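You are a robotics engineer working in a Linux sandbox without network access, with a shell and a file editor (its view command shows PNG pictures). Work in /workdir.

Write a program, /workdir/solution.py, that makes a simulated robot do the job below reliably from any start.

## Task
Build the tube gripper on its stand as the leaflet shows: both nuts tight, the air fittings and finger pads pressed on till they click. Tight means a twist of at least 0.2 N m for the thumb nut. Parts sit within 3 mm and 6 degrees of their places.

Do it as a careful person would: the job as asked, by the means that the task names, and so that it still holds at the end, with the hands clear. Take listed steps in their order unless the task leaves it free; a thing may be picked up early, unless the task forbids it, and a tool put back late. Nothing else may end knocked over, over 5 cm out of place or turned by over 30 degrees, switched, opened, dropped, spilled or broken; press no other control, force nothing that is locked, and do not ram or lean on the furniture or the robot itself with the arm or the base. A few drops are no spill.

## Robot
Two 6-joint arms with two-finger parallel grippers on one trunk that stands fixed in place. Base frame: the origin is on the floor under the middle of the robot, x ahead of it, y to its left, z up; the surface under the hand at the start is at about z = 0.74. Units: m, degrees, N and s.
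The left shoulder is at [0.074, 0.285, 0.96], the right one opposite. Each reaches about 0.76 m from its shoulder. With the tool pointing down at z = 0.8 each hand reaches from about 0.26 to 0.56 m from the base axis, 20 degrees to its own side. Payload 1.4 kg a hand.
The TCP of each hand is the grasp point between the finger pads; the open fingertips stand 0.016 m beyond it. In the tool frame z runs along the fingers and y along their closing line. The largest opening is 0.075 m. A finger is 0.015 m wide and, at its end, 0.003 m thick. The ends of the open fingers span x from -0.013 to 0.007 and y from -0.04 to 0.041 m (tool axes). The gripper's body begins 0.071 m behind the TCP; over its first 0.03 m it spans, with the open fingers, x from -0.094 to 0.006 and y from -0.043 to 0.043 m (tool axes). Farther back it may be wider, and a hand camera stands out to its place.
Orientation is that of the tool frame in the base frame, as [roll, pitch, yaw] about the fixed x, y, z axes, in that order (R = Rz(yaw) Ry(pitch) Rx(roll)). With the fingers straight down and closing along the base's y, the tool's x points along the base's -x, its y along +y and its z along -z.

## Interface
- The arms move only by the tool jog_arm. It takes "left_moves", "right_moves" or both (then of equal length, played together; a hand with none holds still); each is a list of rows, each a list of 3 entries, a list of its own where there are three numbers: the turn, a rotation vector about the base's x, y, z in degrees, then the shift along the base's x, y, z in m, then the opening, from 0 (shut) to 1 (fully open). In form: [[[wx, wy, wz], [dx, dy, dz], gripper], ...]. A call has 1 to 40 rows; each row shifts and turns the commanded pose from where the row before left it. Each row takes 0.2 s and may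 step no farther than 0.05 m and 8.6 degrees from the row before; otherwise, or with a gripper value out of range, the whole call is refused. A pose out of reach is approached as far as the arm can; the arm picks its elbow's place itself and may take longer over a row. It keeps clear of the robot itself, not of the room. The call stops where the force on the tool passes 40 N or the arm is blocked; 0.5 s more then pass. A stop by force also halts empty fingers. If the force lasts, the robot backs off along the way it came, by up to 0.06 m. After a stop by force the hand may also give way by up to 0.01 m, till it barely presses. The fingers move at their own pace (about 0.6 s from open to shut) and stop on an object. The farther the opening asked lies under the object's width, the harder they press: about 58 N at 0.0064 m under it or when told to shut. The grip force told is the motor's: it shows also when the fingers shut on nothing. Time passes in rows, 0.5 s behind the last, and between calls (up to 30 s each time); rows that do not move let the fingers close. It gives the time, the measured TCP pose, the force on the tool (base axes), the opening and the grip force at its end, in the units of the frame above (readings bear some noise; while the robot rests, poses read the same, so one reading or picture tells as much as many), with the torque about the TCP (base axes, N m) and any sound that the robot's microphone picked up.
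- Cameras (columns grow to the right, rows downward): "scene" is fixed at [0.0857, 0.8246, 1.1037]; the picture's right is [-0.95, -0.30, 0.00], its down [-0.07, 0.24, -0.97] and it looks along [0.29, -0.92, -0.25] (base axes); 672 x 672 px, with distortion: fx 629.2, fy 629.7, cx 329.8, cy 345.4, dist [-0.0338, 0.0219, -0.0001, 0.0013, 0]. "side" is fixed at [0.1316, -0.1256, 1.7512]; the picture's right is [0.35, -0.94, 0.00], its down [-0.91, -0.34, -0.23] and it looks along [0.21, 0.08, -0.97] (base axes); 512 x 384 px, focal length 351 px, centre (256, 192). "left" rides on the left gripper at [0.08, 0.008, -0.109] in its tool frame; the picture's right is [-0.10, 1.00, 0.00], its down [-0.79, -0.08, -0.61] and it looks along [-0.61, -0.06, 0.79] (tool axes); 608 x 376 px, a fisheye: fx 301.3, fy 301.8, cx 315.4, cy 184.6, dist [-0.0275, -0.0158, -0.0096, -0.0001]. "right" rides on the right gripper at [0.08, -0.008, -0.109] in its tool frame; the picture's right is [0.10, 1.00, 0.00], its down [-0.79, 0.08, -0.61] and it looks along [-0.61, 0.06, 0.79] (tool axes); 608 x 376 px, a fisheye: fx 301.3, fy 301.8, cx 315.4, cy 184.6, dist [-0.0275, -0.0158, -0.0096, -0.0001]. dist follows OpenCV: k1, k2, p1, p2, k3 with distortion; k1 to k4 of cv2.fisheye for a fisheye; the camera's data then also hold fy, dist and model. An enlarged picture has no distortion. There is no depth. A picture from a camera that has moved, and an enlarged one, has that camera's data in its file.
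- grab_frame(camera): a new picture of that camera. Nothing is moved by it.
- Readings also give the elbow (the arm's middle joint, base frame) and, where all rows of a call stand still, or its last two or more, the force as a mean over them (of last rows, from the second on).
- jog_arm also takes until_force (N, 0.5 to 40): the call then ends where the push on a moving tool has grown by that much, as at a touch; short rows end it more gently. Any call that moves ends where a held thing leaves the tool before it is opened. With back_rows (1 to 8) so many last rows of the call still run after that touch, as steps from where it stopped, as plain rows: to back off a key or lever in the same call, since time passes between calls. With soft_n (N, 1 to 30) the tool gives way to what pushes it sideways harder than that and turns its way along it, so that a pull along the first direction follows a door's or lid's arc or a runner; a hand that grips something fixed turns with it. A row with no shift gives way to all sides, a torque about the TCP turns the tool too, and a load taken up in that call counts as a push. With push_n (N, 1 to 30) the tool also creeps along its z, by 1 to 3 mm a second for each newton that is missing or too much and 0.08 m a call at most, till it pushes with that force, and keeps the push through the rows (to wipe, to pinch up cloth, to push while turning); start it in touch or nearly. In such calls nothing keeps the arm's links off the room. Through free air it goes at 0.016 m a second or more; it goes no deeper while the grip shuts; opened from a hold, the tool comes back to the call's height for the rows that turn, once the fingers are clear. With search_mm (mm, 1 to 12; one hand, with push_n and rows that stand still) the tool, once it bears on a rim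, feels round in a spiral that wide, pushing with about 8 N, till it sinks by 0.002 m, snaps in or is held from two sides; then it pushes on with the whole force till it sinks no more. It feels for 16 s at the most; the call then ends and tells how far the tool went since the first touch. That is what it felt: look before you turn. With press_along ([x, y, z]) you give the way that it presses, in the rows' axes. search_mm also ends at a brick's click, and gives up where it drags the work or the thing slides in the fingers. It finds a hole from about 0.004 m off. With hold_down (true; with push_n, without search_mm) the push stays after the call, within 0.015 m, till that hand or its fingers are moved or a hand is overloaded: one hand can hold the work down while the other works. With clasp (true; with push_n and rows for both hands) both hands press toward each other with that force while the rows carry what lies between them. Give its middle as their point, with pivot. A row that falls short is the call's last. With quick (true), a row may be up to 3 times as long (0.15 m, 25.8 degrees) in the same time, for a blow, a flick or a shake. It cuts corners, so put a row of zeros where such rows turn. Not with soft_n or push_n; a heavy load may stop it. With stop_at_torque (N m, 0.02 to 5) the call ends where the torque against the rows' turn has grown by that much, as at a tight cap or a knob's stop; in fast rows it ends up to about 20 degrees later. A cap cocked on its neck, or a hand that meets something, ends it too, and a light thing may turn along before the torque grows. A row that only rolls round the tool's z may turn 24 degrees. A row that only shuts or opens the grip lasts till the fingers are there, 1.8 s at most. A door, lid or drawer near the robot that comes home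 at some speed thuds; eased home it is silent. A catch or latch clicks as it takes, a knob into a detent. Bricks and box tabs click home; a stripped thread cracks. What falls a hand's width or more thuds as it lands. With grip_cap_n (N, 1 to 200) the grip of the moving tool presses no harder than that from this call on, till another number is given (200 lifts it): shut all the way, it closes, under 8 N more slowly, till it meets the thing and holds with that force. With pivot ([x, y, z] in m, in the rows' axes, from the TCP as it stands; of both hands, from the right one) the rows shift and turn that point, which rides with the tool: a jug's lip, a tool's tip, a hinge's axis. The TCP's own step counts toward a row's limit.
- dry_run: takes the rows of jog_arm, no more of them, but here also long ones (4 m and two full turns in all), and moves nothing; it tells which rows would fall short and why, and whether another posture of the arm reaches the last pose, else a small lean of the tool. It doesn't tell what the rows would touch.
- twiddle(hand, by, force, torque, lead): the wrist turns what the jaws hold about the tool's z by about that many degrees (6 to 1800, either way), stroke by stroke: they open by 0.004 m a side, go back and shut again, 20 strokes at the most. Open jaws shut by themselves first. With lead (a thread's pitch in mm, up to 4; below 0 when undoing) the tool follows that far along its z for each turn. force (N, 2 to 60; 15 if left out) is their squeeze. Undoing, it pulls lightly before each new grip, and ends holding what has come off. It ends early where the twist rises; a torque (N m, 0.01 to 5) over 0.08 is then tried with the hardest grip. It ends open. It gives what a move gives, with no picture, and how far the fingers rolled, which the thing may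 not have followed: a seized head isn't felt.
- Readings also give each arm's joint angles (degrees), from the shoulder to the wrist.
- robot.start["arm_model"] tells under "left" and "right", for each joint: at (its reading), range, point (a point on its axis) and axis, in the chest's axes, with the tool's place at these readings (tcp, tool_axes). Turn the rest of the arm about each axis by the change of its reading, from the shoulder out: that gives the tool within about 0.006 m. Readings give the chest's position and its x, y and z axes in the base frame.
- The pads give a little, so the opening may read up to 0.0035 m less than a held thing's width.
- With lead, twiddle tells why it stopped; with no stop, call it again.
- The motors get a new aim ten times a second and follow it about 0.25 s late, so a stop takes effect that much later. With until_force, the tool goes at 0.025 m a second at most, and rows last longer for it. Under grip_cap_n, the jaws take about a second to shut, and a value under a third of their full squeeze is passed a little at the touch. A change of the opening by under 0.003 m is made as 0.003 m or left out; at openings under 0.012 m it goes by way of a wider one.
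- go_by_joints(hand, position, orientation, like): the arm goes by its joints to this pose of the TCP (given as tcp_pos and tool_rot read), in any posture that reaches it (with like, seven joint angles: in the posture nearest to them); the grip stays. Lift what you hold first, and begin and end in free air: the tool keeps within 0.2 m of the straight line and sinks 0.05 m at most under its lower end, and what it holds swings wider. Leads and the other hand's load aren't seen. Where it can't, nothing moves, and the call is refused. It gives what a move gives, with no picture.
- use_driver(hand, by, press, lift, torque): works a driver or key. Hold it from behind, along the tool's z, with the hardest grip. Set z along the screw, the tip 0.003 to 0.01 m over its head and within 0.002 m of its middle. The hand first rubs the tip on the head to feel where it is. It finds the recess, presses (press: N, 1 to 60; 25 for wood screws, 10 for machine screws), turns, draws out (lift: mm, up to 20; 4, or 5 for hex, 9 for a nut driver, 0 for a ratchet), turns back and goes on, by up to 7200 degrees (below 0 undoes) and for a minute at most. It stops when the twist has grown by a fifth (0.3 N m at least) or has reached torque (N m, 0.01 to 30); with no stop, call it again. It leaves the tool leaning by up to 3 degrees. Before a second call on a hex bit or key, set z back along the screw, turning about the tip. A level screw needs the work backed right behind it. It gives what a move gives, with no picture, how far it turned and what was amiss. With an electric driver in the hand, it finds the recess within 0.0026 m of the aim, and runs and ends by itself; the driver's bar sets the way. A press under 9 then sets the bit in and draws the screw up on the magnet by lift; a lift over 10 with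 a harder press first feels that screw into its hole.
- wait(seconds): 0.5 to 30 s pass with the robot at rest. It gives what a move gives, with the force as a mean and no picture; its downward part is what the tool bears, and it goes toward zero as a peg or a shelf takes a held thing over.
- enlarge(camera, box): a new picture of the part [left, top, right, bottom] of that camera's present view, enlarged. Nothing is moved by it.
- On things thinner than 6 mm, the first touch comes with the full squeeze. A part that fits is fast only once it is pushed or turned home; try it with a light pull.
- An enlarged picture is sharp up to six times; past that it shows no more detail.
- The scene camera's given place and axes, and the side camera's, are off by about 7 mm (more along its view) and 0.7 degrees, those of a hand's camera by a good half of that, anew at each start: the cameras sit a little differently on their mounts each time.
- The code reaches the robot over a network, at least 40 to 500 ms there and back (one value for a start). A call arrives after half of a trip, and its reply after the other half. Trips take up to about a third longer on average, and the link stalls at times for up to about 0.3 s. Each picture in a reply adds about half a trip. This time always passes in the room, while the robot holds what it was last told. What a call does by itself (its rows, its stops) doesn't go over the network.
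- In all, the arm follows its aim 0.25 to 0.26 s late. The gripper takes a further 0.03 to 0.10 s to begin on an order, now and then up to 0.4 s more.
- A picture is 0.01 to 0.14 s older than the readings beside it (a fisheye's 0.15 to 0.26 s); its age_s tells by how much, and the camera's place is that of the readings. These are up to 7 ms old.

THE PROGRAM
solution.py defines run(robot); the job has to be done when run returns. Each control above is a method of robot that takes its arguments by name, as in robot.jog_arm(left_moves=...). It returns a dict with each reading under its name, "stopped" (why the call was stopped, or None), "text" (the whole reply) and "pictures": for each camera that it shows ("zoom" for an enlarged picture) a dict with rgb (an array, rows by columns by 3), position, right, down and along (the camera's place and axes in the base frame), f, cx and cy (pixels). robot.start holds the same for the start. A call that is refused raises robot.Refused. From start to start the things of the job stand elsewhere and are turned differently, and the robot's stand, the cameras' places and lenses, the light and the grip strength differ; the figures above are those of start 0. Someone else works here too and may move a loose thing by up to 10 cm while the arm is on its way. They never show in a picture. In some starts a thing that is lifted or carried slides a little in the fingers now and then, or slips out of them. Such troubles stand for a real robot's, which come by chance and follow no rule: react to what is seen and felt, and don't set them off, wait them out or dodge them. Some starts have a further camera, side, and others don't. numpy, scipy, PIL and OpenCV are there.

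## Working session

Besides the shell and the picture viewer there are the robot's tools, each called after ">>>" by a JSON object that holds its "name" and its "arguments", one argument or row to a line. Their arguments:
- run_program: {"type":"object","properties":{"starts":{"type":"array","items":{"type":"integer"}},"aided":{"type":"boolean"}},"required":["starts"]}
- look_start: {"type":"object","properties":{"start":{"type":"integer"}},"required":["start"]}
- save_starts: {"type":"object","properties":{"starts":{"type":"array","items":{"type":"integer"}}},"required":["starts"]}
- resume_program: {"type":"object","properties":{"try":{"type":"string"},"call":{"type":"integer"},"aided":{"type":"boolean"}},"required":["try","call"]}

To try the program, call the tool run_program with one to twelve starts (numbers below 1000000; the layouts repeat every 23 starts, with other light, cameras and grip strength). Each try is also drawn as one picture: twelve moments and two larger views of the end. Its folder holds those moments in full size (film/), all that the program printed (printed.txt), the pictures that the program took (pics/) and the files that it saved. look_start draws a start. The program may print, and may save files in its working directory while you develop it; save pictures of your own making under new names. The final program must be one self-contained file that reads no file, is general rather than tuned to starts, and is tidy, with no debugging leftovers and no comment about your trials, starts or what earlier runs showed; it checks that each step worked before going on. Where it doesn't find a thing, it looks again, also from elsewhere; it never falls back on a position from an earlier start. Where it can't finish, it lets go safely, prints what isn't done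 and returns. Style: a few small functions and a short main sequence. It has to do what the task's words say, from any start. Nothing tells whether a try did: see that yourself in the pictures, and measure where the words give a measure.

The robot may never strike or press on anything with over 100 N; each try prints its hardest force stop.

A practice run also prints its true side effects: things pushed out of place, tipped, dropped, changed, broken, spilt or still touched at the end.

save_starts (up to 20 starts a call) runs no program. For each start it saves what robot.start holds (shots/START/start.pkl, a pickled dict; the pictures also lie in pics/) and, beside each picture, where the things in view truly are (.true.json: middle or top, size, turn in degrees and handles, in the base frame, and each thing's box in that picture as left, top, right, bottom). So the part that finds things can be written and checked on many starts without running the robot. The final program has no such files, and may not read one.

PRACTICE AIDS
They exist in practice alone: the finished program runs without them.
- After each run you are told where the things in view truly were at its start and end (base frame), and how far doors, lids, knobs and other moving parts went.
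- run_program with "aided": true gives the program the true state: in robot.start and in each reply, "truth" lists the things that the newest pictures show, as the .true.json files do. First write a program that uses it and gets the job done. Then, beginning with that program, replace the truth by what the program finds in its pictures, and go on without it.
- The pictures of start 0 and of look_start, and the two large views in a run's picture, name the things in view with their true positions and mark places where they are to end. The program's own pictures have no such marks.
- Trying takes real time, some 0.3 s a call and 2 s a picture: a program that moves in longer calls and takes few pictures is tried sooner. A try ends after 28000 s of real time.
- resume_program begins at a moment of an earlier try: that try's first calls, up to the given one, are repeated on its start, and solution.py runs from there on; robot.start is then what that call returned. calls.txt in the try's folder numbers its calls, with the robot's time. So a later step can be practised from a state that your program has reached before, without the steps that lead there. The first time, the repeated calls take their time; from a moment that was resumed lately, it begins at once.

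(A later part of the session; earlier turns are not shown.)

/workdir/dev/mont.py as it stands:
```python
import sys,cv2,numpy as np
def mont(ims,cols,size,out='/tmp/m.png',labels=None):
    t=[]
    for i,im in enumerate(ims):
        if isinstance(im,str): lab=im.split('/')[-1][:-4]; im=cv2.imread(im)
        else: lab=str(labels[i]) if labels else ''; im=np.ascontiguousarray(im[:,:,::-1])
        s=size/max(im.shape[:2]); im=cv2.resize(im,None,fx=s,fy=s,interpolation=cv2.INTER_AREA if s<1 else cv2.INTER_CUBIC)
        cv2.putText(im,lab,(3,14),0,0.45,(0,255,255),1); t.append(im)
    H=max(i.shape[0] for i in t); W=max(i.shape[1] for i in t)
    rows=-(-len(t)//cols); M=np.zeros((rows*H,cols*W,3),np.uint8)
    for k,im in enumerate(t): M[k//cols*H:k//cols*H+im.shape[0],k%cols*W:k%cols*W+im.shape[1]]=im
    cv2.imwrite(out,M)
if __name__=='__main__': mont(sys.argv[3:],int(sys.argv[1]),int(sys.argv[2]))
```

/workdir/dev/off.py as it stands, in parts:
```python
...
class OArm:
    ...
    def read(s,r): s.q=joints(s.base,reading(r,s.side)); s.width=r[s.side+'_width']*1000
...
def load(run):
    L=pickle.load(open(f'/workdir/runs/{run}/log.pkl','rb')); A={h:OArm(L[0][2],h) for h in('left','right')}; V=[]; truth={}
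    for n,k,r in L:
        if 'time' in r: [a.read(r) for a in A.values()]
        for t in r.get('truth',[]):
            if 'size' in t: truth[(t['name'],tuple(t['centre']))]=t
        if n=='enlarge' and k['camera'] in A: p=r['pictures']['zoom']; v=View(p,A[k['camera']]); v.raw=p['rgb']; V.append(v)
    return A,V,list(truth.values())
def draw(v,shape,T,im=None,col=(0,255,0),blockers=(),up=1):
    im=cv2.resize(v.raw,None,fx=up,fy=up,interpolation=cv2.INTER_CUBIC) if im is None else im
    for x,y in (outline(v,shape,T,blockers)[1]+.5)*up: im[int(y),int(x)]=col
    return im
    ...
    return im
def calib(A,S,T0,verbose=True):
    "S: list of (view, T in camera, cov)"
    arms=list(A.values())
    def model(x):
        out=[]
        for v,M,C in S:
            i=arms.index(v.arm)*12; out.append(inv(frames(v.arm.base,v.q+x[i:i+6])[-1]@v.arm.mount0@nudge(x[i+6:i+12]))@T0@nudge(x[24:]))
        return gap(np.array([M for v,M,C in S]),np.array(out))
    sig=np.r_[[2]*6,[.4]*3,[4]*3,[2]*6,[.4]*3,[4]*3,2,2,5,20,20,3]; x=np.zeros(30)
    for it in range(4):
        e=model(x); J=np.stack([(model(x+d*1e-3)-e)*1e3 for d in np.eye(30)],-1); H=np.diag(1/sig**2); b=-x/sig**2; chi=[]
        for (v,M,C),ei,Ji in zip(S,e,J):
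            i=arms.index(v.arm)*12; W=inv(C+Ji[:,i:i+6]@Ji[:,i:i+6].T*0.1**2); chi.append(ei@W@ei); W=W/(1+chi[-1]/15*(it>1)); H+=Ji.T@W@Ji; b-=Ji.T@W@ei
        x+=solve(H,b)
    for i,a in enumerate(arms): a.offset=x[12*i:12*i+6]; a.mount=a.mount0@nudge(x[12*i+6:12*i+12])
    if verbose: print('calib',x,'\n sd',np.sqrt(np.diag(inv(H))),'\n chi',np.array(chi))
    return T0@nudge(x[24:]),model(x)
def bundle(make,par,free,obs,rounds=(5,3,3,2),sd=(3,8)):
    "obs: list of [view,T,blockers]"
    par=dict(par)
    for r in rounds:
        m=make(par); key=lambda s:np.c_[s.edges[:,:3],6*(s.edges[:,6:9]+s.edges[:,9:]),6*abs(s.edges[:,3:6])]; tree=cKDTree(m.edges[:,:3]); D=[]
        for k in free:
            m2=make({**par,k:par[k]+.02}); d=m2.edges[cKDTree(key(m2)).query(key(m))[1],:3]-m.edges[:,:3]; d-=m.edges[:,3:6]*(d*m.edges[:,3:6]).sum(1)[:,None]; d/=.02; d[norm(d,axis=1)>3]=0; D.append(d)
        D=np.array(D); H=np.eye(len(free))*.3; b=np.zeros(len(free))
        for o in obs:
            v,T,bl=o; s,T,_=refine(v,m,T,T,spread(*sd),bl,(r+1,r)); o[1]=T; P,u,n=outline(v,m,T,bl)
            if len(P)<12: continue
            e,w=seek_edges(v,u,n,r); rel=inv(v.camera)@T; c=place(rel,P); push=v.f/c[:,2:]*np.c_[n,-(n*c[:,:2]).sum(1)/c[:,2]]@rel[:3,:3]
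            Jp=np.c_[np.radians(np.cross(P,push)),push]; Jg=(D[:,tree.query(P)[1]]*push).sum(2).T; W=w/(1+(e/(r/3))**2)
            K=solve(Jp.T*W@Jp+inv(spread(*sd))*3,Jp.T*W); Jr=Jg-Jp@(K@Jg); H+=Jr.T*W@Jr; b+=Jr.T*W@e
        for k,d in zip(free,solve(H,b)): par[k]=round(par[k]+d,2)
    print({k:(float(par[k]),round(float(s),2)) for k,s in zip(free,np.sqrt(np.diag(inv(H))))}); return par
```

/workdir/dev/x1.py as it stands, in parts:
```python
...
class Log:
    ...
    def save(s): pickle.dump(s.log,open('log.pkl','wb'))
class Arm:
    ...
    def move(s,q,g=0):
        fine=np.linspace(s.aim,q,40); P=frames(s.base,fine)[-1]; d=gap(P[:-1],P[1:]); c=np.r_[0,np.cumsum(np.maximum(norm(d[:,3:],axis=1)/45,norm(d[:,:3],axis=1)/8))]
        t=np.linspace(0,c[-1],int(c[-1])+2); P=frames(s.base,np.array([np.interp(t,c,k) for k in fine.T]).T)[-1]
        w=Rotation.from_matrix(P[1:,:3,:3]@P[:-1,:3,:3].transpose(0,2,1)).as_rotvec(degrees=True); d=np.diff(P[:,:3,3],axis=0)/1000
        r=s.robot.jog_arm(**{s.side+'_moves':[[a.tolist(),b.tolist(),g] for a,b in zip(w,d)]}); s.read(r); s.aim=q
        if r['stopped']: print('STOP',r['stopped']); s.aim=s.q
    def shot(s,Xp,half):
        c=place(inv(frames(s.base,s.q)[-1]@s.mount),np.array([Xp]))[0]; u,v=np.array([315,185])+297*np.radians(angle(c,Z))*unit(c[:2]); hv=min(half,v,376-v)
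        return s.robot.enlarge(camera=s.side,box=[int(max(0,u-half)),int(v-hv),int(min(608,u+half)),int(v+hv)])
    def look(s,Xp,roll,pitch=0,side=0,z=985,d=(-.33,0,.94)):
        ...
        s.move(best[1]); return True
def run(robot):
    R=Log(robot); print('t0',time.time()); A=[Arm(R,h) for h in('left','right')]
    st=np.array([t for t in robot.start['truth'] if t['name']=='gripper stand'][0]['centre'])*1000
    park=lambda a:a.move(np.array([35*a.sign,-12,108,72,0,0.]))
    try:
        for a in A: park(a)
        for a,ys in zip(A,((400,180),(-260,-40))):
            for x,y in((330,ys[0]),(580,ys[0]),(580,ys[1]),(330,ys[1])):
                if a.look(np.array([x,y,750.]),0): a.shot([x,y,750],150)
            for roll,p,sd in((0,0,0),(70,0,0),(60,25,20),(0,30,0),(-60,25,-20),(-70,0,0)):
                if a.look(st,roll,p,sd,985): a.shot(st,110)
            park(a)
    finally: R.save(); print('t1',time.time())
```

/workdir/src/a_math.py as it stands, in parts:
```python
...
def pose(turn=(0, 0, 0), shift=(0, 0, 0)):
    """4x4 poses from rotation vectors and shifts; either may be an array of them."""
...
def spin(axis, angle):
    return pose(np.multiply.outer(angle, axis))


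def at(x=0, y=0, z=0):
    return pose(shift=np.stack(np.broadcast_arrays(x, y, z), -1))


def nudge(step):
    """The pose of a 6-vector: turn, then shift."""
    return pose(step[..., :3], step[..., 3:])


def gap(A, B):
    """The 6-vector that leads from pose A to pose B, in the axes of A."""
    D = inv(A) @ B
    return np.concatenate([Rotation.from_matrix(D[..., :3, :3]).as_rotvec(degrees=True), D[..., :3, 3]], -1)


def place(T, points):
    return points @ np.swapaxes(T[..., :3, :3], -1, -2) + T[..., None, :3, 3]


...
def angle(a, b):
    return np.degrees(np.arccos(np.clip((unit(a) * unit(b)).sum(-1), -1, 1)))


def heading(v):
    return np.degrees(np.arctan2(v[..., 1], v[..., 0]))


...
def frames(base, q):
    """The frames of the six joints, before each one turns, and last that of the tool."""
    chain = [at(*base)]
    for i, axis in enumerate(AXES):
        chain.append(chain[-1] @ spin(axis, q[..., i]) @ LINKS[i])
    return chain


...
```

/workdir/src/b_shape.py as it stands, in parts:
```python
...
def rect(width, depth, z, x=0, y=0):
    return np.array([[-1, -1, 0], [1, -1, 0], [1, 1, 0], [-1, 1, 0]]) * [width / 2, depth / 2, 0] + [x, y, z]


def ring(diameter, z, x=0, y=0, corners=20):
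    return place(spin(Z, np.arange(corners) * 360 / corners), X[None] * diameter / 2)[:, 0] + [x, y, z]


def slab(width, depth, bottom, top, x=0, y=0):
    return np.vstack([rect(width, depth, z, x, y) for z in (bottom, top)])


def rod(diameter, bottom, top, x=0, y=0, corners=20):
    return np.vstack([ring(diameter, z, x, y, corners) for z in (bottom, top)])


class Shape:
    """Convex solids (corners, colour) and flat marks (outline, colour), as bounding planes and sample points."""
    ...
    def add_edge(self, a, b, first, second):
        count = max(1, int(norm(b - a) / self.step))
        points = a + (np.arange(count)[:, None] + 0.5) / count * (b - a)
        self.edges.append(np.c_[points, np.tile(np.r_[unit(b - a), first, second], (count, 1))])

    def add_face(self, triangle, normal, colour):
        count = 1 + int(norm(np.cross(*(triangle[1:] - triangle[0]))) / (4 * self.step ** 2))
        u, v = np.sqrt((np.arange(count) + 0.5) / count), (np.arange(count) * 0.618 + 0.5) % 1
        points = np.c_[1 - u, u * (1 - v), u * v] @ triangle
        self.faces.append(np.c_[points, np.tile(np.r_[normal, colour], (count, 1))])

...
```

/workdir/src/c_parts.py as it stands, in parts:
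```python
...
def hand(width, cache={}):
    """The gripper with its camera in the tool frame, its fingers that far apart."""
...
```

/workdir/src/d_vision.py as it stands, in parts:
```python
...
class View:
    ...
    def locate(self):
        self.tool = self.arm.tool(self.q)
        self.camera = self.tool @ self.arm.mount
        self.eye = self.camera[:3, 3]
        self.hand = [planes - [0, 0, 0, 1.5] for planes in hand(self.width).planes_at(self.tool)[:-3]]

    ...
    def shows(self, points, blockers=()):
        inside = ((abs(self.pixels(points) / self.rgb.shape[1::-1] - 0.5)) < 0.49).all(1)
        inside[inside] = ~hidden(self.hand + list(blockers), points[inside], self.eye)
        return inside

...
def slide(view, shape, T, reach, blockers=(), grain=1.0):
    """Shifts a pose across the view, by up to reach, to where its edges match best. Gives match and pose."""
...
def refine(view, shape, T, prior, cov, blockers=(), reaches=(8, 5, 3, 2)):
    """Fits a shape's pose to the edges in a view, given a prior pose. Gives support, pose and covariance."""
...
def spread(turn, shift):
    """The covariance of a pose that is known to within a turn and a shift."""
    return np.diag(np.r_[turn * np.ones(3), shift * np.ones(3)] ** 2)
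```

View /tmp/m.png

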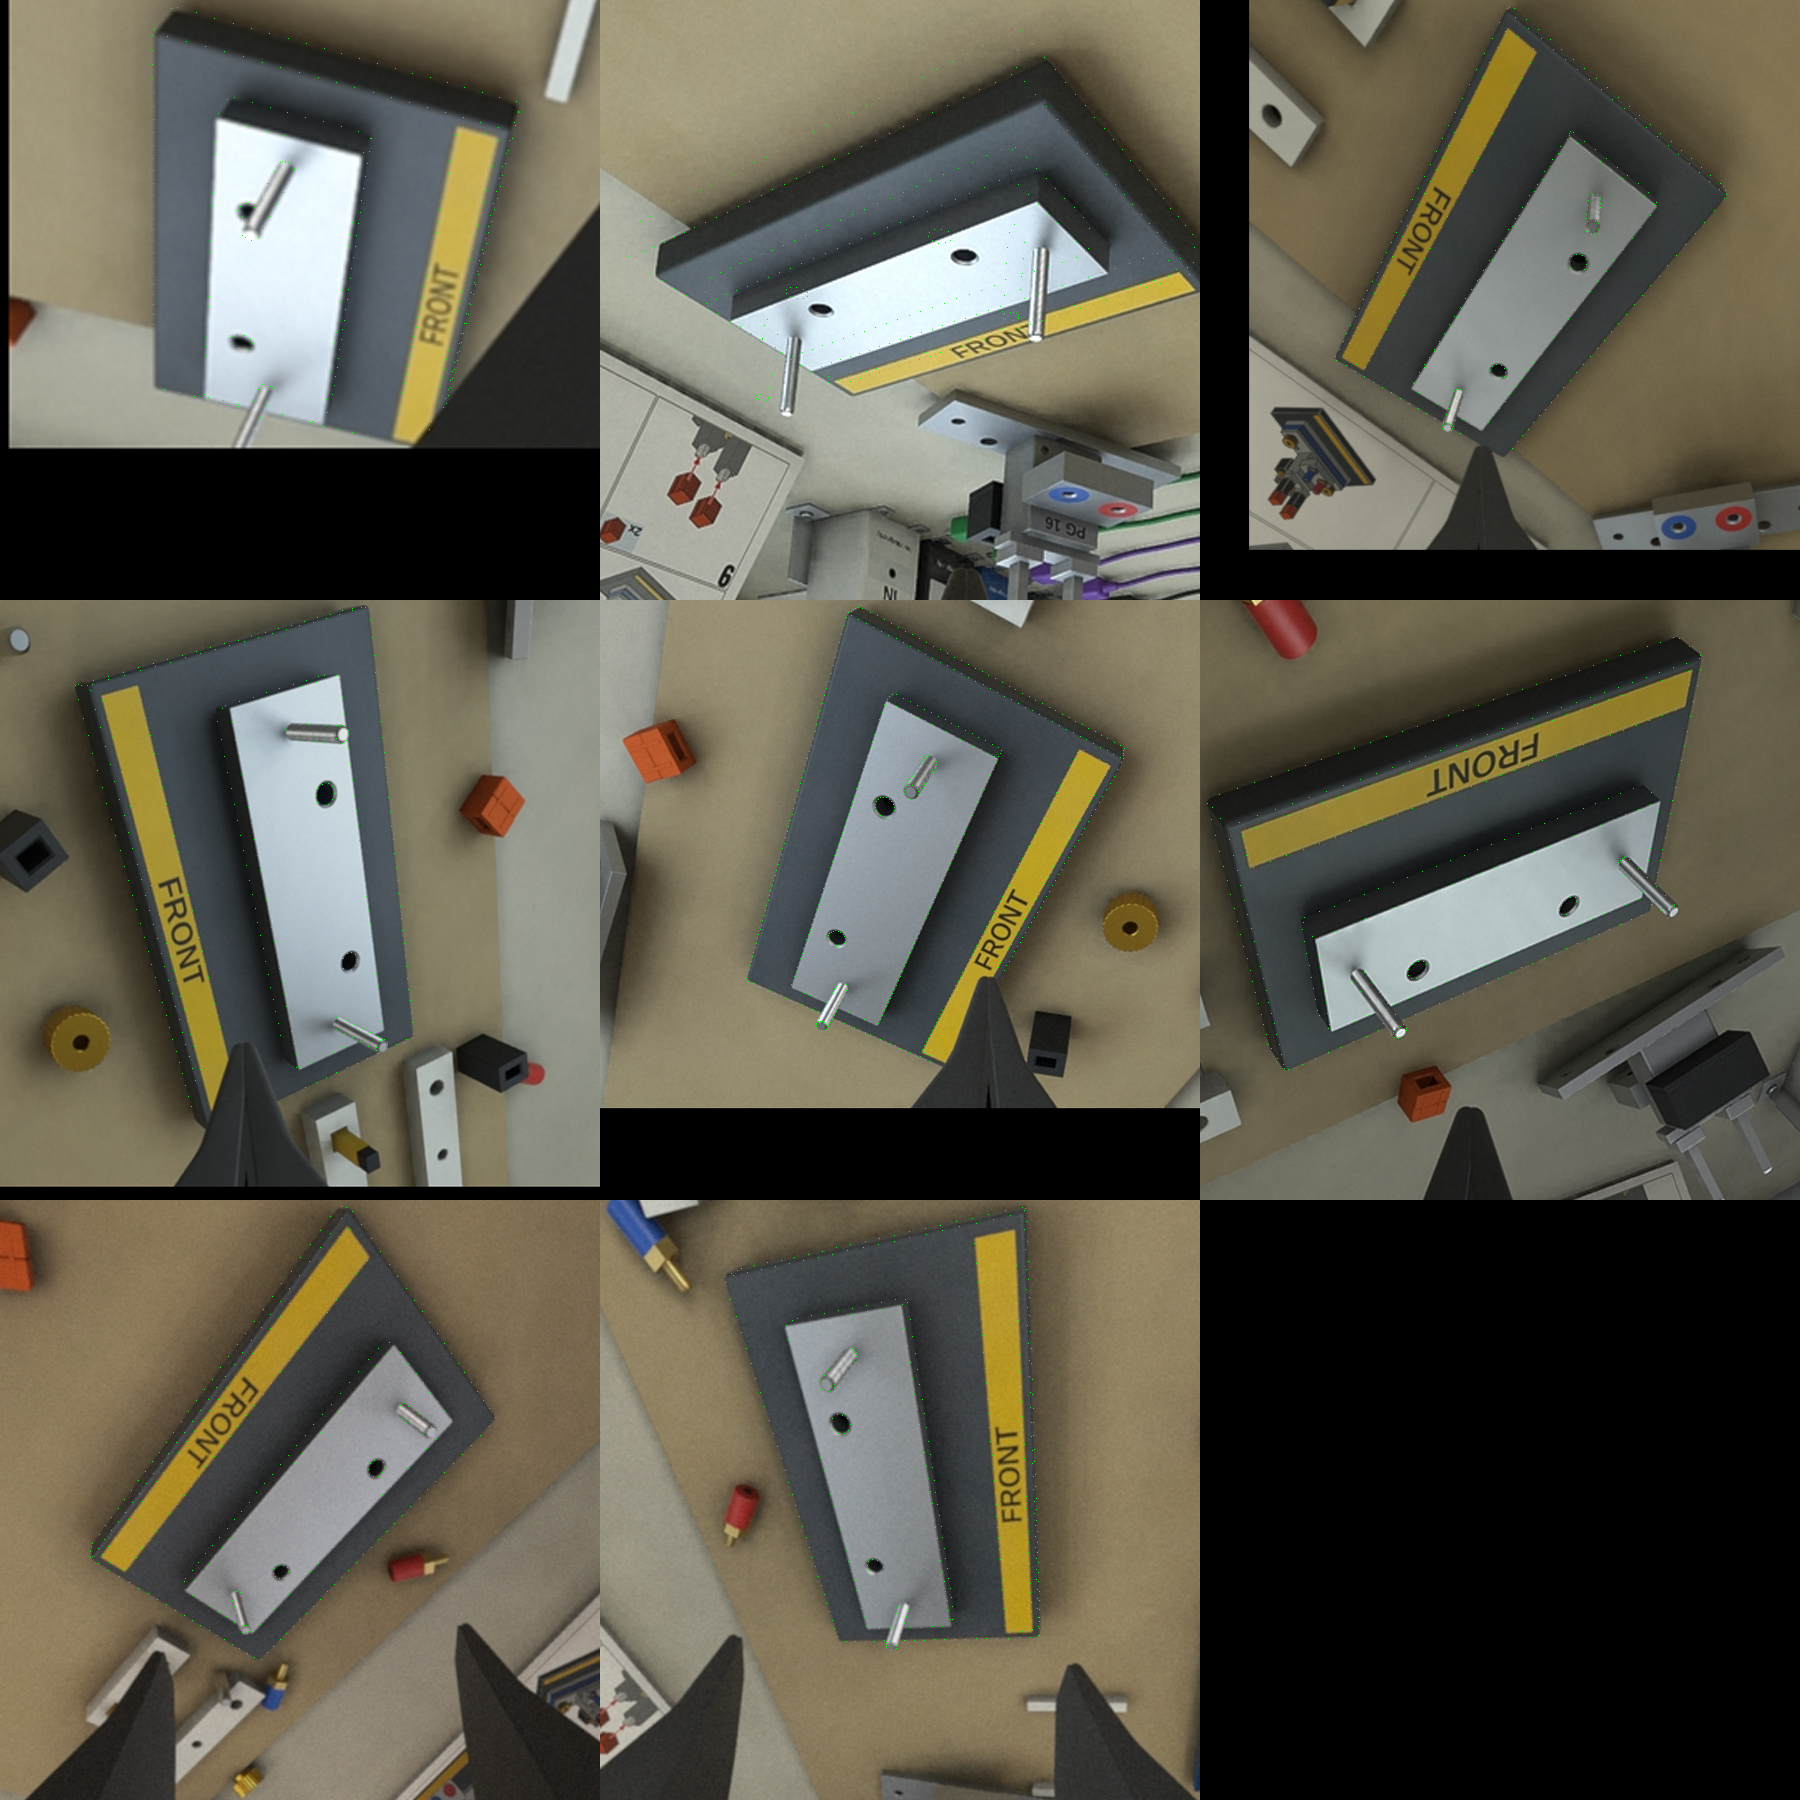

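```bash
cd /workdir/dev; python - <<'E'
import re
p='/workdir/src/b_shape.py'; s=open(p).read()
s=s.replace("""        count = max(1, int(norm(b - a) / self.step))
        points = a + (np.arange(count)[:, None] + 0.5) / count * (b - a)
""","""        count = int(norm(b - a) / self.step + len(self.edges) * 0.618 % 1)
        points = a + (np.arange(count)[:, None] + 0.5) / max(count, 1) * (b - a)
""")
s=s.replace("""        count = 1 + int(norm(np.cross(*(triangle[1:] - triangle[0]))) / (4 * self.step ** 2))
        u, v = np.sqrt((np.arange(count) + 0.5) / count), (np.arange(count) * 0.618 + 0.5) % 1
""","""        count = int(norm(np.cross(*(triangle[1:] - triangle[0]))) / (4 * self.step ** 2) + len(self.faces) * 0.618 % 1)
        u, v = np.sqrt((np.arange(count) + 0.5) / max(count, 1)), (np.arange(count) * 0.618 + 0.5) % 1
""")
open(p,'w').write(s)
p='off.py'; s=open(p).read()
a=s.index('def calib'); b=s.index('def bundle')
s=s[:a]+'''def calib(A,S,T0,verbose=True,zs=1,ts=.3,sq=.1):
    "S: list of (view, T in camera, cov)"
    arms=list(A.values()); I=np.array([arms.index(v.arm) for v,M,C in S]); Q=np.array([v.q for v,M,C in S]); Ms=np.array([M for v,M,C in S]); B=np.array([a.base for a in arms])[I]; M0=np.array([a.mount0 for a in arms])[I]
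    def model(x):
        y=x[:24].reshape(2,12)[I]; return gap(Ms,inv(frames(B.T,Q+y[:,:6])[-1]@M0@nudge(y[:,6:]))@T0@nudge(x[24:]))
    sig=np.r_[[1.5]*6,[.3]*3,[3]*3,[1.5]*6,[.3]*3,[3]*3,ts,ts,5,20,20,zs]; x=np.zeros(30)
    for it in range(5):
        e=model(x); J=np.stack([(model(x+d*1e-3)-e)*1e3 for d in np.eye(30)],-1); H=np.diag(1/sig**2); b=-x/sig**2; chi=[]
        for (v,M,C),ei,Ji in zip(S,e,J):
            i=arms.index(v.arm)*12; W=inv(C+Ji[:,i:i+6]@Ji[:,i:i+6].T*sq**2); chi.append(ei@W@ei); W=W/(1+chi[-1]/15*(it>1)); H+=Ji.T@W@Ji; b-=Ji.T@W@ei
        x+=solve(H,b)
    for i,a in enumerate(arms): a.offset=x[12*i:12*i+6]; a.mount=a.mount0@nudge(x[12*i+6:12*i+12])
    if verbose: print('calib',x,'\\n chi',np.array(chi).round())
    return T0@nudge(x[24:]),model(x)
'''+s[b:]
open(p,'w').write(s)
E
cat > g2.py <<'E'
from off import *
def make(p):
    so=[(slab(p['W'],p['D'],p['z0'],p['z1'],0,p['by']),BLACK),(slab(p['w'],p['d'],p['z1'],0,0,p['y']),GREY)]+[(rod(p['sd'],0,p['sh'],s*62,0,16),GREY) for s in(-1,1)]
    return Shape(so,[(rect(p['yw'],p['yd'],p['z1']+p['yz'],0,p['yy']),YELLOW)]+[(ring(p['hd'],0,s*p['hx'],p['hy']),BLACK) for s in(-1,1)],3)
par=dict(W=189,D=119,z0=-27.6,z1=-12,by=-10,w=152,d=48,y=0,sd=5.6,sh=33.7,yw=180.3,yd=14.3,yz=.2,yy=-59,hd=8.5,hx=36,hy=11)
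def calibrated(run):
    A,V,tr=load(run); m=make(par); t=[t for t in tr if t['name']=='gripper stand'][0]; T00=T0=at(*t['centre'][:2]*np.array([1000]),781)@spin(Z,t['yaw'])@at(0,10,0); S={}
    for ps in(0,1):
      for i,v in enumerate(V):
        v.locate()
        if v.shows(place(T0,m.corners)).mean()<.5 or (ps==0 and len(S)>23): continue
        c=[slide(v,m,T0@spin(Z,a),35,grain=2.5) for a in(-4,0,4)] if ps==0 else [slide(v,m,T0,6,grain=1)]
        s,T,C=max([refine(v,m,T,T,spread(5,20),(),(12,8,5,3,2,2) if ps==0 else (5,3,2,2)) for _,T in c],key=lambda c:c[0]); S.pop(i,0)
        if s>.45: S[i]=(v,inv(v.camera)@T,C)
        elif ps: print('poor',run,i,s)
        if ps==0 and S: T0=calib(A,list(S.values()),T00,False)[0]
    S=list(S.values()); T0,e=calib(A,S,T00,ts=.3 if t['tilt']<1 else 2); print(run,len(S),'stand',(T0@at(0,-10,0))[:3,3],t['centre'],heading(T0[:3,0]).round(1),t['yaw'],angle(T0[:3,2],Z).round(1),t['tilt'],'rms',e.std(0))
    for v in V: v.locate()
    pickle.dump(({h:(a.offset,a.mount) for h,a in A.items()},T0),open(f'/workdir/runs/{run}/cal.pkl','wb'))
    return A,V,tr,S,T0
if __name__=='__main__':
  obs=[]
  for run in sys.argv[1:]:
    A,V,tr,S,T0=calibrated(run); obs+=[[v,v.camera@M,()] for v,M,C in S]
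  bundle(make,par,[k for k in par if k not in('yz','w')],obs,(3,2,2))
E
time python g2.py 012_start1 012_start3 012_start14 012_start17 004_start0
```

```text
calib [ 0.73 -0.01  0.16 -0.8   2.34 -2.37  0.4   0.2  -0.09  4.54  0.44 -2.07 -0.26 -0.96  1.33 -0.55 -0.55 -1.68  0.09  0.16  0.01  1.09  0.26 -2.81 -0.12 -0.51  0.5  -1.25  3.59 -0.14] 
 chi [ 6.  2.  9.  4.  5.  2.  3.  1.  4. 19.  8.  1.  2.  1.  1.  1.]
012_start1 16 stand [575.17 285.41 780.88] [0.574, 0.289, 0.782] -179.5 -180.0 0.5 0 rms [0.35 0.32 0.16 1.88 2.32 1.29]
calib [ 0.71  0.48  0.13  0.19 -2.8  -0.11  0.26  0.1  -0.02  3.54  0.32  1.93  0.99  0.56 -1.13 -1.08 -0.22  0.85  0.29  0.08  0.03  2.51 -0.6   1.85 -0.19 -0.14  0.77  5.78 12.64 -0.04] 
 chi [ 11.  24.  17.   8.  24.  23.  10.  43. 112.  28.  25.  14.  22.   5.]
012_start3 14 stand [530.87 115.41 780.99] [0.527, 0.102, 0.782] 9.8 9.0 0.2 0 rms [0.66 0.31 0.49 2.95 2.07 1.17]
calib [ -0.18   0.09   0.83   1.93   0.74  -0.8   -0.19   0.03   0.05  -2.36  -0.76  -1.21  -1.23   0.43   1.     4.29   0.59   2.19  -0.24  -0.27  -0.09   0.06  -1.75  -8.48  -0.33   0.19  -0.84
   4.99 -13.5   -0.12] 
 chi [29. 11.  4.  2.  3.  2.  3.  4.  2.  5.  4.  1.  2.  4.  1.]
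012_start14 15 stand [448.59  61.92 780.94] [0.462, 0.067, 0.782] -89.8 -89.0 0.4 0 rms [0.38 0.19 0.14 0.84 2.16 1.14]
calib [-0.85 -0.12  0.28 -2.02 -0.26 -1.1   0.13  0.39  0.21  1.06 -3.65  3.58 -0.61  0.82 -0.38  1.65  1.45 -2.27  0.14 -0.02 -0.17  1.25  0.5  -0.08 -0.53 -0.05 -1.19  6.95  4.32  0.09] 
 chi [13. 17.  2.  4. 27.  4. 17. 13.  2. 12. 30.  3. 11.  6.  5.]
012_start17 15 stand [457.08 223.11 781.18] [0.453, 0.23, 0.782] -93.2 -92.0 0.5 0 rms [0.3  0.25 0.42 1.56 0.94 0.85]
calib [-0.17  0.22  0.47  0.63  0.84  0.75  0.2  -0.01  0.13 -3.51  0.26  2.02  0.07  0.68  0.16  1.86  1.54 -1.3  -0.06 -0.29 -0.2  -3.12 -2.86  1.08 -0.52 -0.31 -0.73  4.12 -7.32 -0.57] 
 chi [16.  2.  3.  2.  2.  4.  3.  3.  3.  7.  2. 13.  3.  3.  7.  3.  2.  2.  6.  5.  7.  8.  4.  4.  2.]
004_start0 25 stand [408.75  -4.12 780.52] [0.416, 0.0, 0.782] -89.7 -89.0 0.6 0 rms [0.19 0.24 0.2  0.88 0.78 0.54]
{'W': (189.0, 0.03), 'D': (118.96, 0.03), 'z0': (-27.6, 0.04), 'z1': (-11.85, 0.02), 'by': (-10.19, 0.02), 'd': (48.14, 0.02), 'y': (-0.0, 0.02), 'sd': (5.78, 0.02), 'sh': (33.44, 0.07), 'yw': (180.4, 0.06), 'yd': (14.31, 0.01), 'yy': (-59.14, 0.02), 'hd': (8.59, 0.05), 'hx': (36.0, 0.04), 'hy': (10.65, 0.04)}
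real	0m23.294s
user	0m22.279s
sys	0m1.180s
```

```bash
cd /workdir/dev; rm -f /tmp/m.png; python -c "
from off import *
A,V,tr=load('011_start0'); print([(v.arm.side,v.width,v.f) for v in V])
V=[v for v in V if v.f<700]
ims=[]
for v in [V[i] for i in (0,2,4)]+[V[i] for i in (1,3,5)]:
    im=(255*(v.raw/255.)**.55).astype(np.uint8); v.hand=[]; s=hand(v.width); s=Shape(s.solids[:10],step=1.5); ims.append(draw(v,s,v.tool,im))
mont(ims,3,608)"
```

```text
[('left', 74.5, 690.9), ('left', 44.6, 690.9), ('left', 22.5, 690.9), ('left', 7.1000000000000005, 690.9), ('left', 0.0, 690.9), ('left', 74.7, 1555.0), ('left', 18.4, 1474.8), ('right', 75.0, 690.9), ('right', 45.1, 690.9), ('right', 23.0, 690.9), ('right', 8.0, 690.9), ('right', 0.0, 690.9), ('right', 75.0, 295.9)]
```

View /tmp/m.png

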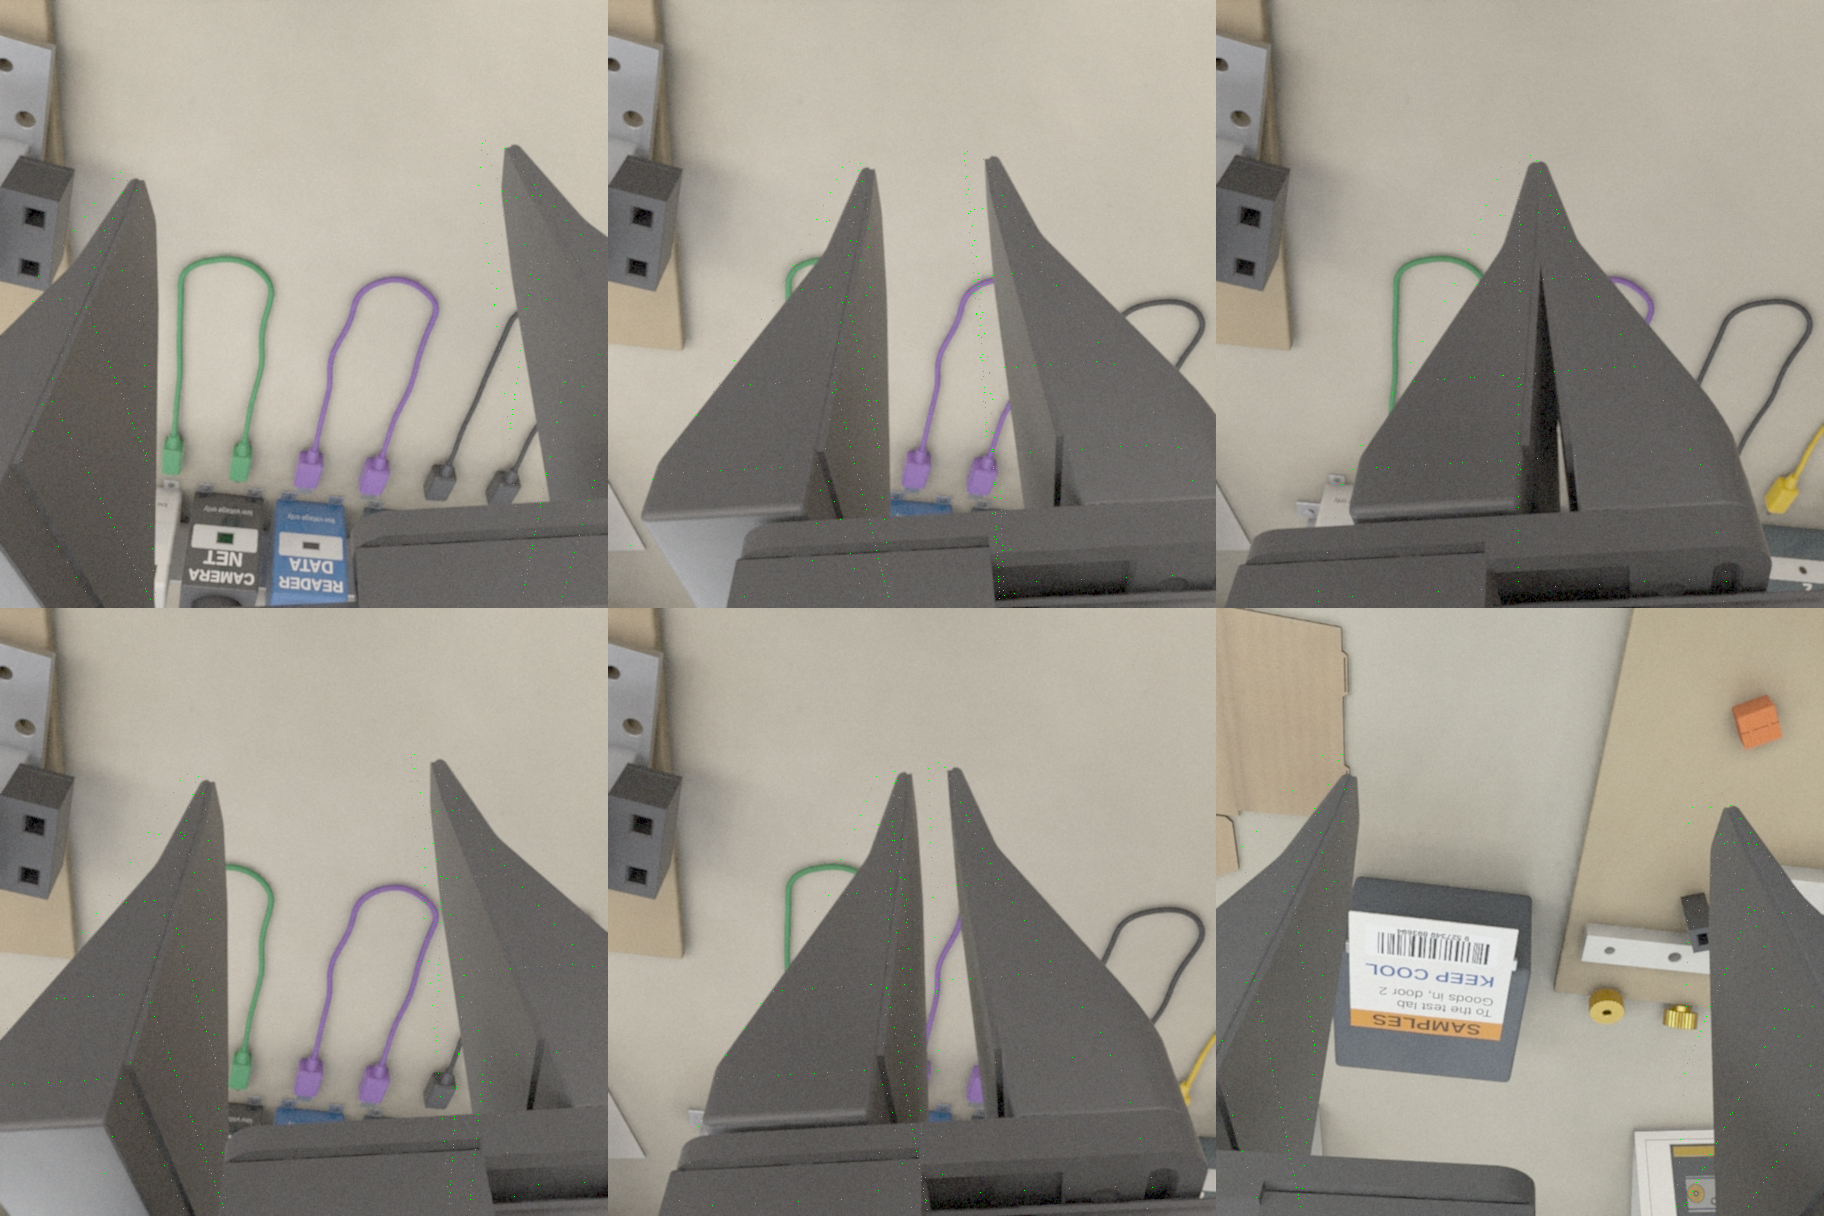

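```bash
cd /workdir/dev; python - <<'E'
s=open('x1.py').read(); s=s[:s.index('def run')]
s+='''def run(robot):
    R=Log(robot); A=[Arm(R,h) for h in('left','right')]; tr=[t for t in robot.start['truth'] if 'size' in t and 'board' not in t['name'] and 'label' not in t['name']]
    st=np.array([t for t in tr if t['name']=='gripper stand'][0]['centre'])*1000; t0=time.time(); M=np.random.rand(300,300); [M@M for i in range(200)]; [pose((1,2,3)) for i in range(5000)]; print(round(time.time()-t0,2))
    park=lambda a,g=0:a.move(np.array([35*a.sign,-12,108,72,0,0.]),g)
    try:
        for a in A:
            a.look(np.array([380,300*a.sign+120*a.sign,750.]),0)
            for g in(1,.35):
                R.jog_arm(**{a.side+'_moves':[[[0,0,0],[0,0,0],g]]*2}); R.enlarge(camera=a.side,box=[190,80,440,330])
            park(a)
        for a,ys in zip(A,((400,160),(-200,20))):
            for x,y in((330,ys[0]),(580,ys[0]),(580,ys[1]),(330,ys[1])):
                if a.look(np.array([x,y,750.]),0): a.shot([x,y,750],150)
            for roll,p,sd in((70,0,0),(60,25,20),(0,30,0),(-60,25,-20),(-70,0,0)):
                if a.look(st,roll,p,sd,985): a.shot(st,110)
            for t in sorted(tr,key=lambda t:t['centre'][1]*a.sign):
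                c=np.array(t['centre'])*1000
                if (c[1]>60)==(a.sign>0) and 'stand' not in t['name'] and a.look(c,np.random.choice([-40,0,40]),0,0,940,(-.25,0,.97)): a.shot(c,55 if t['size'][0]<.1 else 100)
            park(a)
    finally: R.save()
'''
open('x2.py','w').write(s)
E
cd /workdir; cat src/a_math.py dev/x2.py > solution.py
```

```text
(no output)
```

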